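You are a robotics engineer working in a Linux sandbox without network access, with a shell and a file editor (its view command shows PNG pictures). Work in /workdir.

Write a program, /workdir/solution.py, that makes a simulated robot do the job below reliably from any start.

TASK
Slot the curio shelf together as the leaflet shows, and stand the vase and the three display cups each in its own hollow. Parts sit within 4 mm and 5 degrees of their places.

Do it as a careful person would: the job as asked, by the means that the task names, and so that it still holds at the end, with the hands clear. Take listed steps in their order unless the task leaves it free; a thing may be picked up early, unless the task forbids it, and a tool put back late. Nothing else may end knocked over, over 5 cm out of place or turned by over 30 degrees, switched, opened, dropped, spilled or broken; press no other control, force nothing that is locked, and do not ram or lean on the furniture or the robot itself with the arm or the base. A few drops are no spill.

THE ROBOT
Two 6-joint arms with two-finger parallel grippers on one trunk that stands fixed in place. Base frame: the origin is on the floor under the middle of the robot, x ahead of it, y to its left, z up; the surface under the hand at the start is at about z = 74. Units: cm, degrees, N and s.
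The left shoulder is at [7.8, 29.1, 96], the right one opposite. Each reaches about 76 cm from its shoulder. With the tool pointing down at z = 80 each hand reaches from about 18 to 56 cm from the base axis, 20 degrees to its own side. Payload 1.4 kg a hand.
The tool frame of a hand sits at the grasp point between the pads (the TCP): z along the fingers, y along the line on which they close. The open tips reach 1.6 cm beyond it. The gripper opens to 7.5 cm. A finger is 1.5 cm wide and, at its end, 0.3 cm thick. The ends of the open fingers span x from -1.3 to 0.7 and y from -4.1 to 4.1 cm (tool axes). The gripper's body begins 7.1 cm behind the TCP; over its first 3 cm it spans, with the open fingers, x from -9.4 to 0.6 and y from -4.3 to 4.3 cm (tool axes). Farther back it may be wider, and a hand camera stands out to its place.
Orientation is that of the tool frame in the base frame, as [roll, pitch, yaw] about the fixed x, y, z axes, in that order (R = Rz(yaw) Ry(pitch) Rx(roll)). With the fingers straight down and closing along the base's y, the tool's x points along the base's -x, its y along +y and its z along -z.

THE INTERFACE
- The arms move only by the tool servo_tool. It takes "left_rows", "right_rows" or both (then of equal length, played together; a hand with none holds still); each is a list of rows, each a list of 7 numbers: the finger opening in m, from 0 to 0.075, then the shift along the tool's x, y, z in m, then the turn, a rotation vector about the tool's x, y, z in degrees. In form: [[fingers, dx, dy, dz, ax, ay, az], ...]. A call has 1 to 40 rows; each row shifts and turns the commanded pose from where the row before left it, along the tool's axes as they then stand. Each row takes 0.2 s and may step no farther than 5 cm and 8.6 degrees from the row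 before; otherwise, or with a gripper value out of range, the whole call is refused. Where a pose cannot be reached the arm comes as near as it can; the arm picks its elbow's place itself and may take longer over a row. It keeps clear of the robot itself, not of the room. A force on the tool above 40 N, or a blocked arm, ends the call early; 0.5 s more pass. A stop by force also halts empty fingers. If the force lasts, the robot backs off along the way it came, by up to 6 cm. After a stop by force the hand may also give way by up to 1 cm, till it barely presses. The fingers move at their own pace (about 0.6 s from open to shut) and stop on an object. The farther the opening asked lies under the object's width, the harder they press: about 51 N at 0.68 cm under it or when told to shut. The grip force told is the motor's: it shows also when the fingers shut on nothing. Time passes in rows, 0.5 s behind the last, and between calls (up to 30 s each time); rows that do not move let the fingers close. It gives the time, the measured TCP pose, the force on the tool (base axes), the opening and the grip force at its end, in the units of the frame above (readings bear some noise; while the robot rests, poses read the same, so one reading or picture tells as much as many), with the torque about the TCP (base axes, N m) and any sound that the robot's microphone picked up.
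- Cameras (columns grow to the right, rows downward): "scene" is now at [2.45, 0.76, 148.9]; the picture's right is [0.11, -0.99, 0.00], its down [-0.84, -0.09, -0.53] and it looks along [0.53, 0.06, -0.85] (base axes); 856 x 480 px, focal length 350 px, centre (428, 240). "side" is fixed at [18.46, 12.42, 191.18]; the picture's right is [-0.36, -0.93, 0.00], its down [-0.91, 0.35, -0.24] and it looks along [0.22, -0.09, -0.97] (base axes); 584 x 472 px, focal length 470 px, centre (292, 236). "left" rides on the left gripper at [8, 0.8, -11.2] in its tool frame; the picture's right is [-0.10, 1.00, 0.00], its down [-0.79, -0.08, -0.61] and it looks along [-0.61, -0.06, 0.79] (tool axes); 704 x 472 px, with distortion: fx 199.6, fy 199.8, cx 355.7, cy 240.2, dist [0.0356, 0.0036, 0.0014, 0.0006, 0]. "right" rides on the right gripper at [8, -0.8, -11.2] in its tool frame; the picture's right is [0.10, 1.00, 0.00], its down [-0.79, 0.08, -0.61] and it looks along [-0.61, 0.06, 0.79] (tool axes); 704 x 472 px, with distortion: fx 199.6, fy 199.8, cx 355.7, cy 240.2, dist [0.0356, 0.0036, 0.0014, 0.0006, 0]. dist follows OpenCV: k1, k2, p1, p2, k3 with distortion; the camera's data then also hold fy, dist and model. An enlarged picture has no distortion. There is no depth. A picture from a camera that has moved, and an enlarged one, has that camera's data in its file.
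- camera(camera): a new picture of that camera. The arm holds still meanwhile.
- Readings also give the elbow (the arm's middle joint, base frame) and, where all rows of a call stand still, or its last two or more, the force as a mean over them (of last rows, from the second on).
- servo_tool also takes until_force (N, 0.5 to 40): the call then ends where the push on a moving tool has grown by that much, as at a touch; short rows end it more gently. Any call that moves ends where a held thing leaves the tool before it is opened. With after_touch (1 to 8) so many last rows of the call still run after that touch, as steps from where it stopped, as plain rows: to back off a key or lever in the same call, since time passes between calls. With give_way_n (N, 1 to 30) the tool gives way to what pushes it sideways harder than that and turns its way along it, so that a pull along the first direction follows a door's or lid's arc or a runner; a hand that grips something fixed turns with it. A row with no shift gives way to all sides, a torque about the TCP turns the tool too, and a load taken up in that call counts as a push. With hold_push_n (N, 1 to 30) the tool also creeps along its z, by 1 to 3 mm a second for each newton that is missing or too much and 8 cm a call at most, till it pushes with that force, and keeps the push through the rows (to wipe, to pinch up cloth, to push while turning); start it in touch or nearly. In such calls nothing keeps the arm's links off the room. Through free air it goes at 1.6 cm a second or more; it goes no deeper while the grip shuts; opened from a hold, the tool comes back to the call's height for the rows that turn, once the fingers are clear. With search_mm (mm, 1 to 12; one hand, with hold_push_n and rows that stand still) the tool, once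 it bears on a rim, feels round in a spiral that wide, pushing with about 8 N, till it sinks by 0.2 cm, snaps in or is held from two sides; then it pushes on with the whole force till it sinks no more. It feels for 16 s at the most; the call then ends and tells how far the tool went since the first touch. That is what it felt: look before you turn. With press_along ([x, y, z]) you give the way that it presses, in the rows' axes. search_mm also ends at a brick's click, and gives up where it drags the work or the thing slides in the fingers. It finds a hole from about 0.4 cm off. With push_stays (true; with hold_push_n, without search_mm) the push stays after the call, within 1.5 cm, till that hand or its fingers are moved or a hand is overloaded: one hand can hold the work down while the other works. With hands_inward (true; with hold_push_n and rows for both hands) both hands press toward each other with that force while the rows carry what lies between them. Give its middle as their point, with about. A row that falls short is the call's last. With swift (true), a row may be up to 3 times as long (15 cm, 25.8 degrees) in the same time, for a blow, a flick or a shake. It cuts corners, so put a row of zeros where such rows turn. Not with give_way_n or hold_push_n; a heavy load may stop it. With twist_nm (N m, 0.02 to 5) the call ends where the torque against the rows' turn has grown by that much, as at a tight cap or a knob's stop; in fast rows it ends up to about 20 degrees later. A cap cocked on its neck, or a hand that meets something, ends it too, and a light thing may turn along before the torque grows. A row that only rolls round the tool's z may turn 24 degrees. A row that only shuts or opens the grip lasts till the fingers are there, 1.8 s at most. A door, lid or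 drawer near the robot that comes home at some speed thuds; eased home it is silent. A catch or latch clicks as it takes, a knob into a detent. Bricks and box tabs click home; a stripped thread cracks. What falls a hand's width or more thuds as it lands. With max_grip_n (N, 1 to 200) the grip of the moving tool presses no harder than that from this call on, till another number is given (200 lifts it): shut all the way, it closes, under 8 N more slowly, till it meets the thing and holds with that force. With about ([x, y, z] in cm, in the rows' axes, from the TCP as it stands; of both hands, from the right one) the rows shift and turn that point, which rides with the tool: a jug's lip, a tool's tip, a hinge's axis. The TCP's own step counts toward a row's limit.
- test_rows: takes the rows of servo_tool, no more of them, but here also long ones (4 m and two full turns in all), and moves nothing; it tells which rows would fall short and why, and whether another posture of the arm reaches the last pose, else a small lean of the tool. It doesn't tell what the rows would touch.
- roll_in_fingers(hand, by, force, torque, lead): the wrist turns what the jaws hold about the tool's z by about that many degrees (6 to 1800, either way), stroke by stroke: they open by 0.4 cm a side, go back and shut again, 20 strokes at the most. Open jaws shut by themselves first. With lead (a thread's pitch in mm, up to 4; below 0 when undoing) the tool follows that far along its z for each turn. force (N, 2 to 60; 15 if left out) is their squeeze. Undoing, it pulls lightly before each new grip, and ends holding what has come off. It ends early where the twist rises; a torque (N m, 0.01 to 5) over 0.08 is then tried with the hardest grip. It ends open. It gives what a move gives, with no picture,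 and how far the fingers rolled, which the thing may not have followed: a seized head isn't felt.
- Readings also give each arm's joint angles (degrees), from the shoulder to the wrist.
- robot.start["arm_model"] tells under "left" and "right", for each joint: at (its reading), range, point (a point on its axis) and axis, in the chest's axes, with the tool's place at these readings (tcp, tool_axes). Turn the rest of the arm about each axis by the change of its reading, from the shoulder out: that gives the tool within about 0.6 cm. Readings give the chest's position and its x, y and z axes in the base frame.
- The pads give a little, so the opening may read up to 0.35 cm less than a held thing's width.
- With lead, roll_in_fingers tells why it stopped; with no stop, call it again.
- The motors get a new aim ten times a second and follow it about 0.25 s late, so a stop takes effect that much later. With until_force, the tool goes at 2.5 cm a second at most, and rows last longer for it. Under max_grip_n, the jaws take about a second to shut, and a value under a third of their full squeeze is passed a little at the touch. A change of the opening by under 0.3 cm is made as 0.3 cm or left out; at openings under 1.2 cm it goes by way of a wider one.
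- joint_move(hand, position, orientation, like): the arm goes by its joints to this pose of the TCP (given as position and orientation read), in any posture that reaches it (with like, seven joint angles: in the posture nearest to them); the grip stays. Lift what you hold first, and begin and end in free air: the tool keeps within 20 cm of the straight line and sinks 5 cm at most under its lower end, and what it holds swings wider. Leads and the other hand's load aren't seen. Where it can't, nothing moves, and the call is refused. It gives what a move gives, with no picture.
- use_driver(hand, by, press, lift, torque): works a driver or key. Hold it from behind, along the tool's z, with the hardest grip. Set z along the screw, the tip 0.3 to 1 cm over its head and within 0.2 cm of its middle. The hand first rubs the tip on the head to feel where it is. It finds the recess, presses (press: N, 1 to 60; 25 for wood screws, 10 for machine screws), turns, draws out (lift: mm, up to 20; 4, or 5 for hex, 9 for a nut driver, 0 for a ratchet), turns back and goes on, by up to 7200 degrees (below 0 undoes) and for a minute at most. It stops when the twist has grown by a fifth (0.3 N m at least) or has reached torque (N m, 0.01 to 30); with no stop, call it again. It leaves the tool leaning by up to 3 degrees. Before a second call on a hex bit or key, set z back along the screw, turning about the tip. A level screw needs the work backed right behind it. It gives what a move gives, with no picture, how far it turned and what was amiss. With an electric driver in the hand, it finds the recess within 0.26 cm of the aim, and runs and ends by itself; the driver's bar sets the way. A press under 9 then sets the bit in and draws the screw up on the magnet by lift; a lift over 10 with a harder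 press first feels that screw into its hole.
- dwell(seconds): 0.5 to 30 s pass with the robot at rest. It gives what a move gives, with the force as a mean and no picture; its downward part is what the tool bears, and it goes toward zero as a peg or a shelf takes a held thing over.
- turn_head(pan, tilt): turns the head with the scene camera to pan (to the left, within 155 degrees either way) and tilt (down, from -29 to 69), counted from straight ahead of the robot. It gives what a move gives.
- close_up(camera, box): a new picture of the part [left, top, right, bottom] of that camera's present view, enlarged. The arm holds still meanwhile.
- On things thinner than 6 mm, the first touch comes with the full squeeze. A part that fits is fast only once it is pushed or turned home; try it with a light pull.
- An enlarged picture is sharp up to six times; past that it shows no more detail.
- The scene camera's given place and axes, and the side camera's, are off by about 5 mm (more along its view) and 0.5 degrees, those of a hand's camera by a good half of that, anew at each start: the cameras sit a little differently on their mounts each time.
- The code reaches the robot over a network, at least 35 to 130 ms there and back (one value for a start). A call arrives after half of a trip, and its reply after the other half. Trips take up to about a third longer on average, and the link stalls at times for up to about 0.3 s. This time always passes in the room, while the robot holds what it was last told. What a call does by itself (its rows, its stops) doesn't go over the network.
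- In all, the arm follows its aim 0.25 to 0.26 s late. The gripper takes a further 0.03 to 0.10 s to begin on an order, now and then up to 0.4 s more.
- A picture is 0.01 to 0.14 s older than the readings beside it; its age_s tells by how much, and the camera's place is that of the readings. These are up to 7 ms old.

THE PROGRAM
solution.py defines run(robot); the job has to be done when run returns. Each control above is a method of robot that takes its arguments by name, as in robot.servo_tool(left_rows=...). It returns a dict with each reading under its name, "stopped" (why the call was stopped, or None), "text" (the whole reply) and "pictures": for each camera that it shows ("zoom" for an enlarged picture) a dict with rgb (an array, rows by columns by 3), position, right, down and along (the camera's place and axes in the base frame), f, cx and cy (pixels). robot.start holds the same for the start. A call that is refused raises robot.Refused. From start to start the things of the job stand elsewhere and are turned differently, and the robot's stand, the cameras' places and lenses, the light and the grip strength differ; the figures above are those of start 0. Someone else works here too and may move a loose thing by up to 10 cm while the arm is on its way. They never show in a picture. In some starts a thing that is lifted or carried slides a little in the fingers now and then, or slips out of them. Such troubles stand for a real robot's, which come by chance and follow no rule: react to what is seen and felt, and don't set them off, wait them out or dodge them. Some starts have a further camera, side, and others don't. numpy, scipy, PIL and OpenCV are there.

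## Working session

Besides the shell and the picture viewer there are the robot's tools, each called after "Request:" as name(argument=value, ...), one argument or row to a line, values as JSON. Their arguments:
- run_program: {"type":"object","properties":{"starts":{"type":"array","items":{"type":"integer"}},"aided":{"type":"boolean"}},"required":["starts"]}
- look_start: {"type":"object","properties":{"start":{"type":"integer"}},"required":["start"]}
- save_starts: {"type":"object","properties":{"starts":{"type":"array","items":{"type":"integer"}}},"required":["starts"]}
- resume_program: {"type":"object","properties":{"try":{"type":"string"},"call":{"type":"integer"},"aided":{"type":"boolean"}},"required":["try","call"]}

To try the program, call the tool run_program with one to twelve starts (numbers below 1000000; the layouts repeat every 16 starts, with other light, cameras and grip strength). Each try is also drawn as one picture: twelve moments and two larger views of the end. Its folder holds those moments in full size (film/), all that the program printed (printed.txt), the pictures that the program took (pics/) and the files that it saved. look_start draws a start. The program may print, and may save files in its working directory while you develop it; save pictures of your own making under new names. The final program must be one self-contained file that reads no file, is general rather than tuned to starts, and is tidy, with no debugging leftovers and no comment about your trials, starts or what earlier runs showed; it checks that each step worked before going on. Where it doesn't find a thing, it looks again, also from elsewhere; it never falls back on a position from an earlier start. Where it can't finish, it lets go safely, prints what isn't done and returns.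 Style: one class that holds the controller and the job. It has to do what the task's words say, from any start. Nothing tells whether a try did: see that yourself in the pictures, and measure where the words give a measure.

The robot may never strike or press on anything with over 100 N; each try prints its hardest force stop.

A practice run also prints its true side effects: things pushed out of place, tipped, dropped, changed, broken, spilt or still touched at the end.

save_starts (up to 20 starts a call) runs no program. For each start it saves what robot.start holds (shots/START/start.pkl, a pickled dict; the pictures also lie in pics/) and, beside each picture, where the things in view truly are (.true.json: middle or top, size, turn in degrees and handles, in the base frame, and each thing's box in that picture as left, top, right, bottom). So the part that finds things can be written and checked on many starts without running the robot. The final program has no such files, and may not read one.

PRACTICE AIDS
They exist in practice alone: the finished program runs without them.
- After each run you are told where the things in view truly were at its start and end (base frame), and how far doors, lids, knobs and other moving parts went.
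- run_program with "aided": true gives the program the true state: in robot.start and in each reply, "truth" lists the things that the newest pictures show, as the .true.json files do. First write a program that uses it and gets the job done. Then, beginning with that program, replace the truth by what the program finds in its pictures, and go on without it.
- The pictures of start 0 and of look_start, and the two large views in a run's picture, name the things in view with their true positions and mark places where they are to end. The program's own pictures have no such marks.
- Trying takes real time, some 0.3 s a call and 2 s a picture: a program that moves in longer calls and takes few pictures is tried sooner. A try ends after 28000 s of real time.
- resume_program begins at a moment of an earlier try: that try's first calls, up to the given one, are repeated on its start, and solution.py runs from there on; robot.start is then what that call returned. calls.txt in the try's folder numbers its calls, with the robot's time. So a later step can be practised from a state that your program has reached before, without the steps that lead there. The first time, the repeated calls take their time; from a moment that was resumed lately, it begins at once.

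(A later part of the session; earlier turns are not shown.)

```bash
cd /workdir; ls; wc -l src/*.py; cat src/h_job.py
```

```text
__pycache__
build.py
dbg.py
dev.py
dev_solution.py
devjob.py
dry.py
e1.py
e2.py
ed1.py
ed2.py
ed3.py
ed4.py
ed5.py
ev.py
ev2.py
exp1.py
ins.py
job.py
kin.py
lib0.py
mont.py
pics
plan_view.py
reach.py
rp.py
runs
seq.py
shots
sl.py
solution.py
src
src_v1
src_v2
src_v3
src_v4
src_v5
start0
sub.py
sweep.npy
t1.py
t10.py
t11.py
t12.py
t13.py
t14.py
t15.py
t16.py
t17.py
t18.py
t19.py
t2.py
t20.py
t21.py
t22.py
t23.py
t24.py
t25.py
t26.py
t27.py
t28.py
t29.py
t3.py
t30.py
t31.py
t32.py
t33.py
t34.py
t35.py
t4.py
t5.py
t6.py
t7.py
t8.py
t9.py
tc.py
tk.py
tl.py
tl2.py
tr.py
ts.py
v
vis.py
  182 src/a_geometry.py
  370 src/b_shapes.py
  134 src/c_vision.py
  478 src/e_world.py
  184 src/f_arms.py
  202 src/g_plan.py
  365 src/h_job.py
 1915 total

    # ------------------------------------------------------------------ looking

    def look_around(self):
        """Surveys the table from the head, with both arms out of the way."""
        for side in SIDES:
            self.park(side)
        if "scene" not in self.local:
            self.note(self.robot.turn_head(pan=0, tilt=57))
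            picture = self.robot.camera(camera="scene")["pictures"]["scene"]
            self.lenses["scene"] = make_view("scene", picture)
            self.put("scene", picture_pose(picture))
            self.scene_doubt = spread((0.5, 0.5, 1), 0.5)
        self.survey(self.panorama())

    def look_from_hands(self, names):
        """Seeks those of these parts that the head doesn't see with the hands' cameras."""
        for side, joints in product(SIDES, VANTAGES):
            if set(names) - set(self.local) and not self.family(side):
                self.park(OTHER[side])
                self.travel(side, joints)
                view, doubt = self.picture(side, WORK_AREA, 1), self.hand_doubt(side)[0]
                self.best_fit([view], {side: doubt}, side,
                              [self.local[side]] + self.guesses(view, side, 2 * doubt))
                self.find_missing(view, self.table_tints(view))

    def pinched(self, name):
        """Whether a hand holds the part by its two flat faces, which lays them on the pads."""
        return self.parent[name] in SIDES and self.arms[self.parent[name]].grip.width == THICKNESS

    def prior(self, name):
        """How far a part may be from where the model has it, if nothing has happened to it."""
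        if self.pinched(name):
            return levered(PINCHED, self.local[name][:3, 3]) + SLIPPERY * (name in BOARDS)
        if self.parent[name] in SIDES or name in self.strays:
            return HELD
        return SEATED if self.parent[name] else STILL if name == "plinth" else LYING

    def look(self, side, name, around=None):
        """Fits the hand, a part and all else in sight to a new picture from that hand; with
        further points to show around the part, also to those of the head and a watching hand."""
        points = carry(self.pose(name), SHAPES[name].cloud)
        points = points if around is None else np.vstack([points, around])
        points = (points + 3 * np.vstack([np.eye(3), -np.eye(3)])[:, None]).reshape(-1, 3)
        views = [self.picture(side, points, 2)]
        if around is not None:
            views.append(self.picture("scene", points, 5))
            if not self.arms[OTHER[side]].parked and not self.family(OTHER[side]):
                views.append(self.picture(OTHER[side], points, 5))
        return self.observe(views, side, name)

    def observe(self, views, side, name):
        hands = {s: self.hand_doubt(s)[0] for s in SIDES
                 if s in [self.parent[name]] + [self.parent[view.camera] for view in views]}
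        for step, part in self.built.items():
            self.local[part] = seat(step)
        priors = {**hands, **{n: self.prior(n) for n in self.parts() if n != "leaflet"},
                  "scene": HEAD_PLAY}
        result = self.best_fit(views, priors, side,
                               [self.local[side]] + self.guesses(views[0], side, 2 * hands[side]))
        if self.pinched(name):
            result = self.refit(views, priors, name, result, levered(SWUNG, self.local[name][:3, 3]), 0.03)
        held = self.parent[name] in SIDES
        wider = SLID if held else UNSEATED if self.parent[name] else NUDGED
        for gain, enough in ((1, 0.85 if held else 0.65), (5, 0.55)):
            if self.agreement(result, [name]) < enough:
                result = self.refit(views, {**priors, name: priors[name] + wider / 9}, name, result,
                                    gain * wider, 0.1)
        if self.pinched(name) and self.parent[name] == side and self.agreement(result, [name]) > FOUND:
            self.centre_camera(side, name)
        for s in hands:
            self.learn_hand(s, result.covariance[s])
        return result

    def centre_camera(self, side, name):
        """Places a hand's camera on its mount so that it sees a pinched part midway."""
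        normal = self.local[name][:3, 0 if name in UPRIGHTS else 2]
        aside = shift(y=-normal @ self.local[name][:3, 3] / normal[1])
        for rider in (name, f"{side} camera"):
            self.local[rider] = aside @ self.local[rider]
        self.local[side] = self.local[side] @ inv(aside)

    # ------------------------------------------------------------------ handling

    def grip_miss(self, side, name):
        """Looks how the hand stands off its grip on a part, in the axes of that grip."""
        result = self.look(side, name, np.empty((0, 3)) if self.parent[name] in SIDES else None)
        base = self.parent[name]
        if (self.belied(result, name) or self.belied(result, base)
                or self.agreement(result, self.family(base or name)) < FOUND - 0.1):
            raise Trouble(f"the {name} isn't where it was")
        return offset(SAME, inv(self.pose(name) @ self.arms[side].grip.pose) @ self.pose(side))

    def approach(self, side, name, grip):
        """Brings a hand into a grip on a part, where it lies or where the other hand holds it."""
        arm = self.arms[side]
        arm.grip, arm.opening = grip, grip.opening
        standoff = 3 if name in BOARDS and self.parent[name] not in SIDES else 4.5
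        above = self.headroom(side, name, grip)
        for attempt in range(6):
            hand = self.pose(name) @ grip.pose
            self.move(side, shift(z=above) @ hand @ shift(z=-standoff), hand[:3, 2])
            miss = self.grip_miss(side, name)
            if not above and norm(miss[:2]) < 0.2 + 0.04 * attempt and norm(miss[3:]) < 1.2 * DEGREE:
                break
            above = 0
        for _ in range(2):
            self.glide(side, -miss[2] * self.pose(side)[:3, 2])
            miss = self.grip_miss(side, name)
            if miss[2] > -0.3:
                break
        if miss[2] < -0.75:
            raise Trouble(f"the {side} hand doesn't get to the {name}")

    def take(self, side, name, grip):
        self.approach(side, name, grip)
        self.set_fingers(side, 0, max_grip_n=20 if name in VESSELS else 200)
        if not self.holds(side):
            raise Trouble(f"the {side} hand has no hold of the {name}")
        self.strays.pop(name, None)
        self.attach(name, side)
        if self.pinched(name):
            normal = self.local[name][:3, 0 if name in UPRIGHTS else 2]
            self.local[name] = twist([0, 0, 0, *np.cross(normal, Y * np.sign(normal[1]))]) @ self.local[name]
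        self.local[name] = shift(y=-(self.local[name] @ grip.pose)[1, 3]) @ self.local[name]

    def let_go(self, side):
        """Opens the hand and draws it back along its fingers."""
        self.set_fingers(side, self.arms[side].grip.opening)
        self.glide(side, -5 * self.pose(side)[:3, 2], speed=0.9)

    def check_hold(self, side, name):
        """Looks how a part sits in the fingers."""
        if not self.holds(side) or self.belied(self.look(side, name), name):
            raise Trouble(f"the {name} isn't in the {side} hand as it should be")

    def pick(self, side, name, grip):
        self.park(OTHER[side])
        self.take(side, name, grip)
        self.glide(side, 4 * Z)
        self.check_hold(side, name)

    def draw_out(self, side, name, hook):
        """Drags a board by its hollow toward the middle of the table."""
        way = 5 * unit(np.r_[HANDY - self.pose(name)[:2, 3], 0])
        self.park(OTHER[side])
        self.approach(side, name, hook)
        self.glide(side, -0.6 * Z)
        self.glide(side, way - 0.4 * Z)
        self.let_go(side)
        self.local[name] = shift(*way) @ self.local[name]

    def hand_over(self, name, plan):
        giver, taker = plan.side, OTHER[plan.side]
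        hand = plan.meeting @ inv(self.local[name])
        self.move(giver, hand, hand[:3, 2])
        self.check_hold(giver, name)
        self.take(taker, name, plan.next_grip)
        self.let_go(giver)
        self.park(giver)
        self.check_hold(taker, name)

    def target(self, step):
        """Where a step's part has to go, given how the parts under it stand."""
        kind, x, z, below = STEPS[step]
        shifts = [np.zeros(3)] * (not below)
        for k in below:
            contact = np.array([STEPS[k][1] if kind in BOARDS else x, 0, z + 0.7])
            shifts.append(carry(self.local[self.built[k]] @ inv(seat(k)), contact)[0] - contact)
        return self.pose("plinth") @ shift(*np.mean(shifts, 0)) @ seat(step)

    def miss(self, side, name, target, under):
        """Looks where a part's feet are against their places, and how the part leans."""
        shown = [(name, target())] + [(other, self.pose(other)) for other in under if other != "plinth"]
        result = self.look(side, name, np.vstack([carry(pose, SHAPES[n].cloud) for n, pose in shown]))
        for lost in filter(lambda n: self.belied(result, n), [name] + ["plinth"] * ("plinth" in under)):
            raise Trouble(f"the {lost} isn't where it should be")
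        gaps = carry(self.pose(name), feet(name)) - carry(target(), feet(name))
        return SimpleNamespace(gaps=gaps, aside=norm(gaps[:, :2], axis=1).max(), above=gaps[:, 2].max(),
                               leaning=lean(inv(target()) @ self.pose(name)))

    def press(self, side, name, gaps, force, entered):
        """Leads a part down, working it to and fro and bearing on it, most on its higher foot.
        One that hasn't entered is also led toward its place."""
        points, time = carry(self.pose(name), feet(name)), np.linspace(0, 1, 31)
        middle, half = points.mean(0), (points[0] - points[1]) / 2
        length = max(norm(half), 3)
        home = -np.r_[gaps.mean(0), np.cross(half, gaps[0] - gaps[1]) / 2 / length ** 2]
        home *= [0, 0, 1, 0, 0, 0] if entered else [1, 1, 1, 0, 0, 1]
        sway = np.zeros((len(time), 6))
        sway[:, [0, 1, 5]] = np.c_[np.cos(6 * np.pi * time), np.sin(6 * np.pi * time),
                                   np.sin(4 * np.pi * time) / 2 / length]
        sway *= 0.3 * np.sqrt(np.abs(np.sin(np.pi * time)))[:, None]
        motions = shift(*middle) @ twist(np.outer(np.minimum(2 * time, 1), home) + sway) @ shift(*-middle)
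        share = np.clip(3 * (gaps[0, 2] - gaps[1, 2]), -1, 1) * min(1, 30 / force / length)
        self.bear_down(side, motions, middle + share * half, force)

    def watch(self, side, name):
        """Points the free hand's camera at the part that the other hand holds."""
        hand = self.watching_pose(side, name)
        if hand is not None:
            self.move(side, hand, hand[:3, 2])
            self.look(side, name)

    def line_up(self, side, name, target, under, entry):
        """Brings a held part to rest just over where it enters; gives its height."""
        for attempt in range(6):
            hover = shift(*self.lead, entry + (0.6 if attempt else 2.5)) @ target()
            self.move(side, hover @ self.present_grip(name).pose, -Z)
            miss = self.miss(side, name, target, under)
            aside = norm(miss.gaps[:, :2] - self.lead, axis=1).max()
            straight = name in VESSELS or miss.leaning < 1 + 0.2 * attempt
            if attempt and straight and aside < 0.1 + 0.03 * attempt:
                break
            if under and not attempt:
                self.watch(OTHER[side], name)
        return miss.gaps[:, 2].mean()

    def lower(self, side, name, target, under):
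        """Lowers a held part onto its target; tells whether it went down."""
        entry = 0 if not under else HOLLOW_DEPTH if name in VESSELS else TENON
        height = self.line_up(side, name, target, under, entry)
        self.sink(side, carry(self.pose(name), feet(name)).mean(0), height - entry + 0.55)
        miss = landing = self.miss(side, name, target, under)
        if not under:
            return miss.above < 0.8
        for force in () if name in VESSELS else (3, 6, 10):
            entered = miss.above < entry - 0.25
            if miss.above < 0.3 or miss.aside > (0.9 if entered else 0.6 - 0.06 * force):
                break
            self.press(side, name, miss.gaps, force, entered)
            miss = self.miss(side, name, target, under)
        if miss.above < 0.6 and miss.aside < (0.27 if name in VESSELS else 0.9):
            return True
        self.lead = np.clip(self.lead - 0.7 * landing.gaps.mean(0)[:2] + self.rng.normal(0, 0.1, 2),
                            -0.6, 0.6)
        self.lift_off(side, name, target)
        return False

    def lift_off(self, side, name, target):
        """Sets a part straight about its higher foot, so that nothing wedges, and lifts it."""
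        pivot = shift(*max(carry(self.pose(name), feet(name)), key=lambda point: point[2]))
        straight = pivot @ twist(offset(self.pose(name), target()) * [0, 0, 0, 1, 1, 0]) @ inv(pivot)
        motions = np.array([SAME, straight, shift(z=1.5) @ straight, shift(z=3) @ straight])
        self.play(side, paced(SIDES[side], self.follow(side, motions), 0.4), trust=1)

    def place(self, name, base, target, below=()):
        """Tries to put a held part at the pose that `target` gives; tells whether it sits there."""
        side, under = self.parent[name], [base, *below] if base else []
        costs = self.placing_costs(side, name, target() @ symmetries(name), [self.present_grip(name)], base)
        self.local[name] = self.local[name] @ inv(symmetries(name)[costs.argmin()])
        if not self.lower(side, name, target, under):
            self.park(OTHER[side])
            self.misses += 1
            if self.misses > 2:
                self.arms[side].snags.append(self.pose(side))
            return False
        self.misses, self.lead = 0, FIRST_LEAD
        self.put(name, inv(self.pose(base)) @ target(), base)
        self.let_go(side)
        miss = self.miss(side, name, target, under)
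        if base and (miss.aside > 0.35 or np.abs(miss.gaps[:, 2]).max() > 0.3 or miss.leaning > 4.5):
            self.strays[name] = self.pose(name)
            raise Trouble(f"the {name} doesn't sit right")
        return True

    def move_aside(self, name):
        """Brings a part from an awkward spot to one near the robot."""
        if self.parent[name] not in SIDES:
            if way := self.easiest(name, GRIPS[name]):
                self.pick(way[0], name, way[1])
            elif way := name in HOOKS and self.easiest(name, HOOKS[name]):
                self.draw_out(way[0], name, way[1])
                return self.look_around()
            else:
                raise Trouble(f"the {name} is out of reach")
        for _ in range(3):
            base, spot = self.free_spot(name)
            if self.place(name, base, lambda: self.pose(base) @ spot):
                return self.look_around()
        raise Trouble(f"the {name} can't be put down")

    def waiting(self, names):
        return [name for name in names if name in self.local and name not in self.built.values()]

    def do_step(self, step):
        """Brings the part of one of the leaflet's steps to its place."""
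        self.look_from_hands(["plinth", *parts_for(step)])
        if step in self.built:
            return
        names = self.waiting(parts_for(step))
        if not names or "plinth" not in self.local:
            raise Trouble(f"the {'plinth' if names else STEPS[step][0]} is nowhere to be seen")
        held = [n for n in self.waiting(GRIPS) if self.parent[n] in SIDES]
        coming = placed(self.target(step), SHAPES[names[0]].solids)
        for name in held or self.waiting(GRIPS):
            if name not in names and (held or self.easiest(name, GRIPS[name]) and not self.easiest(name, GRIPS[name], coming)):
                self.move_aside(name)
        name, plan = min(((n, self.plan(n, self.target(step))) for n in names),
                         key=lambda pair: (pair[0] not in held, pair[0] not in self.strays, pair[1].cost))
        for move in range(10):
            if plan.cost > (DETOUR_COST if move == 0 else 1e9):
                self.move_aside(name)
            elif self.parent[name] not in SIDES:
                self.pick(plan.side, name, plan.grip)
            elif plan.next_grip:
                self.hand_over(name, plan)
            elif self.place(name, "plinth", lambda: self.target(step), [self.built[k] for k in STEPS[step][3]]):
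                self.built[step] = name
                for arm in self.arms.values():
                    arm.snags.clear()
                return
            plan = self.plan(name, self.target(step))
        raise Trouble(f"the {name} doesn't get into its place")

    def back_off(self):
        """Draws both hands away from the work, with what they still hold."""
        for side in sorted(SIDES, key=self.family):
            arm = self.arms[side]
            if not arm.parked:
                arm.snags.append(self.pose(side))
            if self.family(side) and self.holds(side):
                self.glide(side, 3 * Z)
                continue
            for name in self.family(side):
                self.lose(name)
            if arm.grip and not arm.parked:
                self.let_go(side)

    def work(self):
        """Does the steps in their order, till a last look shows them all done."""
        tries, troubled = np.zeros(len(STEPS)), False
        for _ in range(4 * len(STEPS)):
            try:
                if troubled:
                    self.back_off()
                self.look_around()
                steps = [step for step in self.ready_steps() if tries[step] < MOST_TRIES]
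                if not steps:
                    return
                tries[steps[0]] += 1
                self.do_step(steps[0])
                troubled = False
            except (Trouble, self.robot.Refused) as trouble:
                print(f"Setback: {trouble}.")
                troubled = True

    def clear_hand(self, side):
        """Sets down what a hand still holds, and parks the arm."""
        for name in self.family(side):
            with suppress(Trouble, self.robot.Refused):
                self.move_aside(name)
        with suppress(Trouble, self.robot.Refused):
            self.park(side)

    def run(self):
        self.work()
        for side in SIDES:
            self.clear_hand(side)
        if self.open_steps():
            print("Not in place:", ", ".join(STEPS[step][0] for step in self.open_steps()))


def run(robot):
    CurioShelfJob(robot).run()
```

```bash
cd /workdir; cat src/f_arms.py; cat src/a_geometry.py
```

```text
    # ------------------------------------------------------------------ the arms

    def new_arm(self, side):
        """An arm's state: its readings, the readings aimed at and the angles commanded for that."""
        joints = np.delete(self.reading[f"{side}_joint angles"], 2)
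        return SimpleNamespace(sign=SIDES[side], joints=joints, aim=joints, command=joints,
                               way=np.zeros(6), run_up=np.zeros(6), opening=WIDE_OPEN, grip=None,
                               parked=False, snags=[], bias=np.zeros(len(BIAS_DOUBT)),
                               doubt=BIAS_DOUBT.copy())

    @staticmethod
    def joint_errors(side, joints, bias):
        """By how much the joints truly stand off these readings."""
        frames = arm_frames(SIDES[side], joints)
        centre = carry(frames[..., -1, :, :], HAND_CENTRE[None])[..., 0, :]
        return bias[..., :6] + bias[..., 6:12] * jacobian(SIDES[side], frames, centre)[..., 2] / DEGREE

    def hand_model(self, side, joints, bias):
        """Where the hand truly is at these readings."""
        tool = arm_frames(SIDES[side], joints + self.joint_errors(side, joints, bias))[..., -1, :, :]
        trim = np.broadcast_to(bias[..., 15:], tool.shape[:-2] + (6,))
        return nudged(shift(*bias[..., 12:15].T) @ self.chest @ tool, trim)

    def update_hand(self, side):
        self.put(side, self.hand_model(side, self.arms[side].joints, self.arms[side].bias))

    def hand_doubt(self, side):
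        """The covariance of the hand's pose, and how that pose hangs on the arm's biases."""
        arm, step = self.arms[side], 1e-4
        varied = self.hand_model(side, arm.joints, arm.bias + step * np.eye(len(arm.bias)))
        slopes = offset(self.hand_model(side, arm.joints, arm.bias), varied).T / step
        return slopes @ arm.doubt @ slopes.T, slopes

    def learn_hand(self, side, covariance):
        """Takes the hand's pose, as just fitted to pictures, into the arm's biases."""
        arm, (expected, slopes) = self.arms[side], self.hand_doubt(side)
        gain = arm.doubt @ slopes.T @ inv(expected)
        arm.bias += gain @ offset(self.hand_model(side, arm.joints, arm.bias), self.pose(side))
        arm.bias[15:] += offset(self.hand_model(side, arm.joints, arm.bias), self.pose(side))
        arm.doubt -= gain @ (expected - covariance) @ gain.T
        arm.doubt[15:, 15:] += HAND_PLAY / 6

    def stand(self, side):
        """The frame from which the arm truly works."""
        return shift(*self.arms[side].bias[12:15]) @ self.chest

    def true_joints(self, side, hands):
        """The true joint angles for these poses of the hand, and the reach left over."""
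        bias = self.arms[side].bias
        return arm_joints(SIDES[side], inv(self.stand(side)) @ nudged(hands, -bias[15:]),
                          LEAST_BEND + max(bias[2], 0))

    def joints_for(self, side, hands):
        """The readings at which the hand is truly at these poses, or as near as it gets."""
        joints = wanted = self.true_joints(side, hands)[0]
        for _ in range(2):
            joints = wanted - self.joint_errors(side, joints, self.arms[side].bias)
        return np.clip(joints, LOWEST + 2, HIGHEST - 2)

    def note(self, reply):
        self.reading = reply
        for side, arm in self.arms.items():
            arm.joints = np.delete(reply[f"{side}_joint angles"], 2)
            self.update_hand(side)

    def send(self, side, aims, rest, friction=1, **options):
        """Leads an arm through these readings, commanding ahead of them by the joints' friction.
        Tells why it stopped short, if it did."""
        arm = self.arms[side]
        commands, arm.parked = [arm.command], False
        for aim in aims:
            way = friction * np.clip(arm.way + (aim - arm.aim) / 0.1, -1, 1)
            command = np.clip(commands[-1] + aim - arm.aim + FRICTION * (way - arm.way), *COMMAND_RANGE)
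            step = offset(*arm_frames(arm.sign, np.array([commands[-1], command]))[:, -1])
            parts = 1 + int(max(norm(step[:3]) / 4.5, norm(step[3:]) / (8 * DEGREE)))
            commands += list(np.linspace(commands[-1], command, parts + 1)[1:])
            arm.aim, arm.way, arm.command = aim, way, command
        tools = arm_frames(arm.sign, np.array(commands + commands[-1:] * rest))[:, -1]
        steps = untwist(inv(tools[:-1]) @ tools[1:]).round(9)
        rows = np.c_[np.full(len(steps), arm.opening / 100), steps[:, :3] / 100, steps[:, 3:] / DEGREE]
        for end in range((len(rows) - 1) % 40 + 1, len(rows) + 1, 40):
            self.note(self.robot.servo_tool(**{f"{side}_rows": rows[max(end - 40, 0):end].tolist()},
                                            **options))
            if self.reading["stopped"] or "out of reach" in self.reading["text"]:
                arm.aim, arm.command, arm.way = arm.joints, arm.joints, np.zeros(6)
                return self.reading["stopped"] or "out of reach"
        return None

    def play(self, side, aims, rest=3, trust=0.0, **options):
        """Moves an arm through these readings; if it meets something, it goes back a little.

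        This share of what the readings lag at the end is allowed for from then on."""
        arm = self.arms[side]
        trail = np.vstack([arm.aim, *aims])
        reason = self.send(side, aims, rest, **options)
        if not reason:
            arm.aim = arm.aim + trust * (arm.joints - arm.aim)
            return
        trail = trail[norm(trail - arm.joints, axis=1).argmin()::-1]
        if len(trail) > 1 and (self.holds(side) or not self.family(side)):
            places = arm_frames(arm.sign, trail)[:, -1, :3, 3]
            near = np.cumsum(norm(np.diff(places, axis=0), axis=1)) < 5
            self.send(side, paced(arm.sign, [arm.aim, *trail[1:2 + near.sum()]], 1), 2)
        raise Trouble(f"the {side} arm stopped: {reason}")

    def set_fingers(self, side, opening, **options):
        self.arms[side].opening = opening
        if self.send(side, [], 2, **options):
            self.play(side, [], 2, **options)

    def holds(self, side):
        return abs(self.reading[f"{side}_width"] - self.arms[side].grip.width) < 0.7

    def follow(self, side, motions):
        """The readings that move the hand from where it is aimed, the first motion being none."""
        arm = self.arms[side]
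        line = self.joints_for(side, motions @ self.hand_model(side, arm.aim, arm.bias))
        return line + arm.aim - line[0]

    def glide(self, side, way, speed=0.7, trust=1.0):
        """Shifts the hand in a straight line."""
        line = self.follow(side, shift(*np.outer(way, np.linspace(0, 1, 5))))
        self.play(side, paced(SIDES[side], line, speed), trust=trust)

    def slopes(self, side, point):
        """The twist of a point that the hand carries for one degree of each joint."""
        arm = self.arms[side]
        return jacobian(arm.sign, self.stand(side) @ arm_frames(arm.sign, arm.joints + arm.bias[:6]), point)

    def sink(self, side, point, depth):
        """Lowers a point without turning any joint back, which friction would make inexact."""
        arm, leeway = self.arms[side], np.r_[0.03, 0.03, 0.1, np.radians([0.5, 0.5, 0.25])]
        turns, _ = nnls((self.slopes(side, point) / leeway).T * arm.way, np.r_[-depth * Z, 0, 0, 0] / leeway)
        self.play(side, paced(arm.sign, [arm.aim, arm.aim + turns * arm.way], 0.4))

    def bear_down(self, side, motions, point, force):
        """Plays small motions while a force straight down on a point grows, then relaxes."""
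        arm, time = self.arms[side], np.linspace(0, 1, len(motions))[:, None]
        give = -self.slopes(side, point)[:, 2] / DEGREE / STIFFNESS
        give *= min(force, 8 / np.abs(give).max())
        self.play(side, self.follow(side, motions) + np.minimum(4 * time, 1) * (arm.joints - arm.aim)
                  + time * give)
        self.play(side, paced(arm.sign, [arm.aim, arm.joints], 2), trust=1, friction=0)

    def run_up(self, side, goal, before):
        """Readings near `before` from which every joint has some way to turn to the goal.

        They are chosen so that the fingertips and the load swing least. A joint keeps its side
        if it can, so that a second approach takes out what friction left of the first."""
        arm = self.arms[side]
        sides = np.array(list(product((1, -1), repeat=6)))
        options = goal + sides * np.maximum(np.abs(before - goal), RUN_UP)
        points = np.vstack([FINGERTIP * Z, self.cargo(side)])
        places = carry(arm_frames(arm.sign, np.vstack([before, options]))[:, -1], points)
        swing = norm((places[1:] - places[0]) * [1, 1, 0.6], axis=-1).max(1)
        best = np.argmin(swing + 0.3 * (sides != arm.run_up).any(1)
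                         + 2 * np.clip(sides * (goal - before) / RUN_UP, 0, 1).sum(1))
        arm.run_up = sides[best]
        return options[best]

    def move(self, side, hand, way):
        """Brings the hand to rest at a pose, heading this way."""
        arm = self.arms[side]
        far = np.abs(self.joints_for(side, hand) - arm.aim).max() > 12
        if far:
            arm.run_up = np.zeros(6)
            arm.bias[15:] = arm.doubt[15:] = arm.doubt[:, 15:] = 0
            arm.doubt[15:, 15:] = HAND_PLAY
        goal, before = self.joints_for(side, shift(*np.outer(way, [0, -2.5])) @ hand)
        before = self.run_up(side, goal, before)
        corners = self.path(side, before) if far else [arm.aim, before]
        run_in = 1 - np.linspace(1, 0, 9)[:, None] ** 2
        self.play(side, np.vstack([paced(arm.sign, corners, 2.8), before + run_in * (goal - before)]),
                  trust=1 if far else 0.75)

    def travel(self, side, joints):
        self.play(side, paced(SIDES[side], self.path(side, joints), 3), trust=1)

    def park(self, side):
        """Lifts an arm out of the way and out of the head's view."""
        if not self.arms[side].parked:
            self.travel(side, PARKED)
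            self.arms[side].parked = True
"""Slots the curio shelf together and stands the vase and the cups in their hollows.

Lengths are in cm and joint angles in degrees. A pose is a 4 x 4 matrix; a twist is a
shift followed by a rotation vector in radians. Most helpers also take stacks of them.
"""
from contextlib import suppress
from itertools import pairwise, product
from types import SimpleNamespace

import cv2
import numpy as np
from numpy.linalg import inv, norm
from scipy.linalg import block_diag
from scipy.optimize import nnls
from scipy.spatial import ConvexHull
from scipy.spatial.transform import Rotation

# ---------------------------------------------------------------------------- geometry

X, Y, Z = np.eye(3)
SAME = np.eye(4)
DEGREE = np.pi / 180
TABLE = 74.0


def unit(v):
    return v / np.maximum(norm(v, axis=-1, keepdims=True), 1e-12)


def dot(a, b):
    return (a * b).sum(-1)


def twist(v):
    v = np.array(v, float)
    pose = np.tile(SAME, v.shape[:-1] + (1, 1))
    turns = Rotation.from_rotvec(v[..., 3:].reshape(-1, 3)).as_matrix()
    pose[..., :3, :3] = turns.reshape(v.shape[:-1] + (3, 3))
    pose[..., :3, 3] = v[..., :3]
    return pose


def untwist(pose):
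    turns = Rotation.from_matrix(pose[..., :3, :3].reshape(-1, 3, 3)).as_rotvec()
    return np.concatenate([pose[..., :3, 3], turns.reshape(pose.shape[:-2] + (3,))], -1)


def nudged(pose, v):
    """The pose after a twist about its own origin, along the axes in which it is given."""
    moved = twist(v + np.zeros(pose.shape[:-2] + (6,)))
    moved[..., :3, :3] = moved[..., :3, :3] @ pose[..., :3, :3]
    moved[..., :3, 3] += pose[..., :3, 3]
    return moved


def offset(start, end):
    """The twist that nudges one pose to another."""
    step = end @ inv(start)
    step[..., :3, 3] = end[..., :3, 3] - start[..., :3, 3]
    return untwist(step)


def shift(x=0.0, y=0.0, z=0.0):
    return twist(np.stack(np.broadcast_arrays(x, y, z, 0, 0, 0), -1))


def turn(axis, degrees):
    return twist(np.multiply.outer(np.radians(degrees), np.r_[0, 0, 0, axis]))


def frame(axes, origin):
    """The pose with these columns, made exactly orthogonal."""
    u, _, v = np.linalg.svd(axes)
    return np.vstack([np.c_[u @ v, origin], SAME[3]])


def rotate(pose, vectors):
    return vectors @ np.swapaxes(pose[..., :3, :3], -1, -2)


def carry(pose, points):
    return rotate(pose, points) + pose[..., None, :3, 3]


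def heading(pose):
    return np.degrees(np.arctan2(pose[..., 1, 0], pose[..., 0, 0]))


def lean(pose):
    return np.degrees(np.arccos(np.clip(pose[..., 2, 2], -1, 1)))


def spread(shifts, degrees):
    """The covariance of a twist with these standard deviations."""
    return np.diag(np.r_[np.ones(3) * shifts, np.ones(3) * degrees * DEGREE] ** 2 + 1e-10)


def levered(covariance, lever):
    """The covariance of the same twists, told about a point this far from their centre."""
    change = np.eye(6)
    change[:3, 3:] = np.cross(np.eye(3), lever).T
    return change @ covariance @ change.T


# ---------------------------------------------------------------------------- the arms

SIDES = {"left": 1, "right": -1}
OTHER = {"left": "right", "right": "left"}
LOWEST = np.array([-148, -88, 2, -88, 2, -118.0])
HIGHEST = np.array([173, 118, 175, 88, 178, 118.0])
COMMAND_RANGE = LOWEST + [1, 1, 15, 1, 1, 1], HIGHEST - 1
PARKED = np.array([0, -10, 75, 50, 90, 0.0])
UPPER_ARM, FOREARM, ELBOW_BEND = 26.4, 25.22, 13.76
LEAST_BEND = 9
WRIST_LINK = 7.4
WRIST_TO_TOOL = np.array([4.32, 0, 16.68])
FRICTION = np.array([0.35, 0.9, 1.15, 0.75, 0.7, 0.7])
STIFFNESS = np.array([140, 140, 140, 17.5, 17.5, 17.5])
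RUN_UP = np.array([1.0, 1.0, 2.0, 2.0, 2.0, 2.0])
HAND_CENTRE = np.array([-4, 0, -12.0])


def joint_axes(sign):
    return np.array([-sign * Z, Y, Y, Y, -sign * X, -sign * Z])


def arm_frames(sign, joints):
    """The frames behind the six joints, then the tool's, in the chest's frame."""
    links = [shift(6, 30 * sign), shift(2), shift(z=UPPER_ARM),
             turn(Y, -ELBOW_BEND) @ shift(z=FOREARM) @ turn(Y, ELBOW_BEND),
             shift(z=WRIST_LINK) @ turn(X, 90 * sign), SAME]
    frames = [SAME]
    for k, axis in enumerate(joint_axes(sign)):
        frames.append(frames[-1] @ links[k] @ turn(axis, joints[..., k]))
    return np.stack(frames[1:] + [frames[-1] @ shift(*WRIST_TO_TOOL)], -3)


def arm_joints(sign, tool, least_bend):
    """The joint angles for a tool pose in the chest's frame, and the reach left over."""
    x, z = tool[..., :3, 0], tool[..., :3, 2]
    wrist = tool[..., :3, 3] - tool[..., :3, :3] @ WRIST_TO_TOOL - [6, 30 * sign, 0]
    outward = unit(wrist * [1, 1, 0])
    across = np.cross(Z, outward)
    pitch = np.arctan2(dot(z, outward), z[..., 2]) % (2 * np.pi)
    link = np.sin(pitch)[..., None] * outward + np.cos(pitch)[..., None] * Z
    unrolled = np.cross(across, link)
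    out = dot(wrist, outward) - 2 - WRIST_LINK * np.sin(pitch)
    up = wrist[..., 2] - WRIST_LINK * np.cos(pitch)
    span = np.hypot(out, up)
    bend = np.arccos(np.clip((span ** 2 - UPPER_ARM ** 2 - FOREARM ** 2)
                             / (2 * UPPER_ARM * FOREARM), -1, np.cos(least_bend * DEGREE)))
    shoulder = np.arctan2(out, up) - np.arctan2(FOREARM * np.sin(bend),
                                                UPPER_ARM + FOREARM * np.cos(bend))
    elbow = bend + ELBOW_BEND * DEGREE
    joints = [-sign * np.arctan2(outward[..., 1], outward[..., 0]), shoulder, elbow,
              pitch - shoulder - elbow, np.arccos(np.clip(-sign * dot(z, across), -1, 1)),
              -sign * np.arctan2(dot(np.cross(unrolled, x), z), dot(unrolled, x))]
    return np.degrees(np.stack(joints, -1)), UPPER_ARM + FOREARM - span


def jacobian(sign, frames, point):
    """The twist of a point on the hand for one degree of each joint, one row a joint."""
    axes = np.einsum("...kij,kj->...ki", frames[..., :6, :3, :3], joint_axes(sign))
    levers = point[..., None, :] - frames[..., :6, :3, 3]
    return np.concatenate([np.cross(axes, levers), axes], -1) * DEGREE


def paced(sign, corners, speed):
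    """Joint angles, one set a row, that ease along a line with these corners."""
    dense = np.vstack([np.linspace(a, b, 8, endpoint=False) for a, b in pairwise(corners)]
                      + [corners[-1]])
    tools = arm_frames(sign, dense)[:, -1]
    steps = offset(tools[:-1], tools[1:])
    effort = np.max([norm(steps[:, :3], axis=1), norm(steps[:, 3:], axis=1) / (1.9 * DEGREE),
                     np.abs(np.diff(dense, axis=0)).max(1) / 2.5], 0)
    effort = np.r_[0, np.cumsum(effort + 1e-9)]
    rows = np.arange(1, int(effort[-1] / speed) + 5)
    pace = np.minimum(np.minimum(rows / 2, rows[::-1] / 4), 1)
    return np.stack([np.interp(np.cumsum(pace) / pace.sum() * effort[-1], effort, angles)
                     for angles in dense.T], 1)
```

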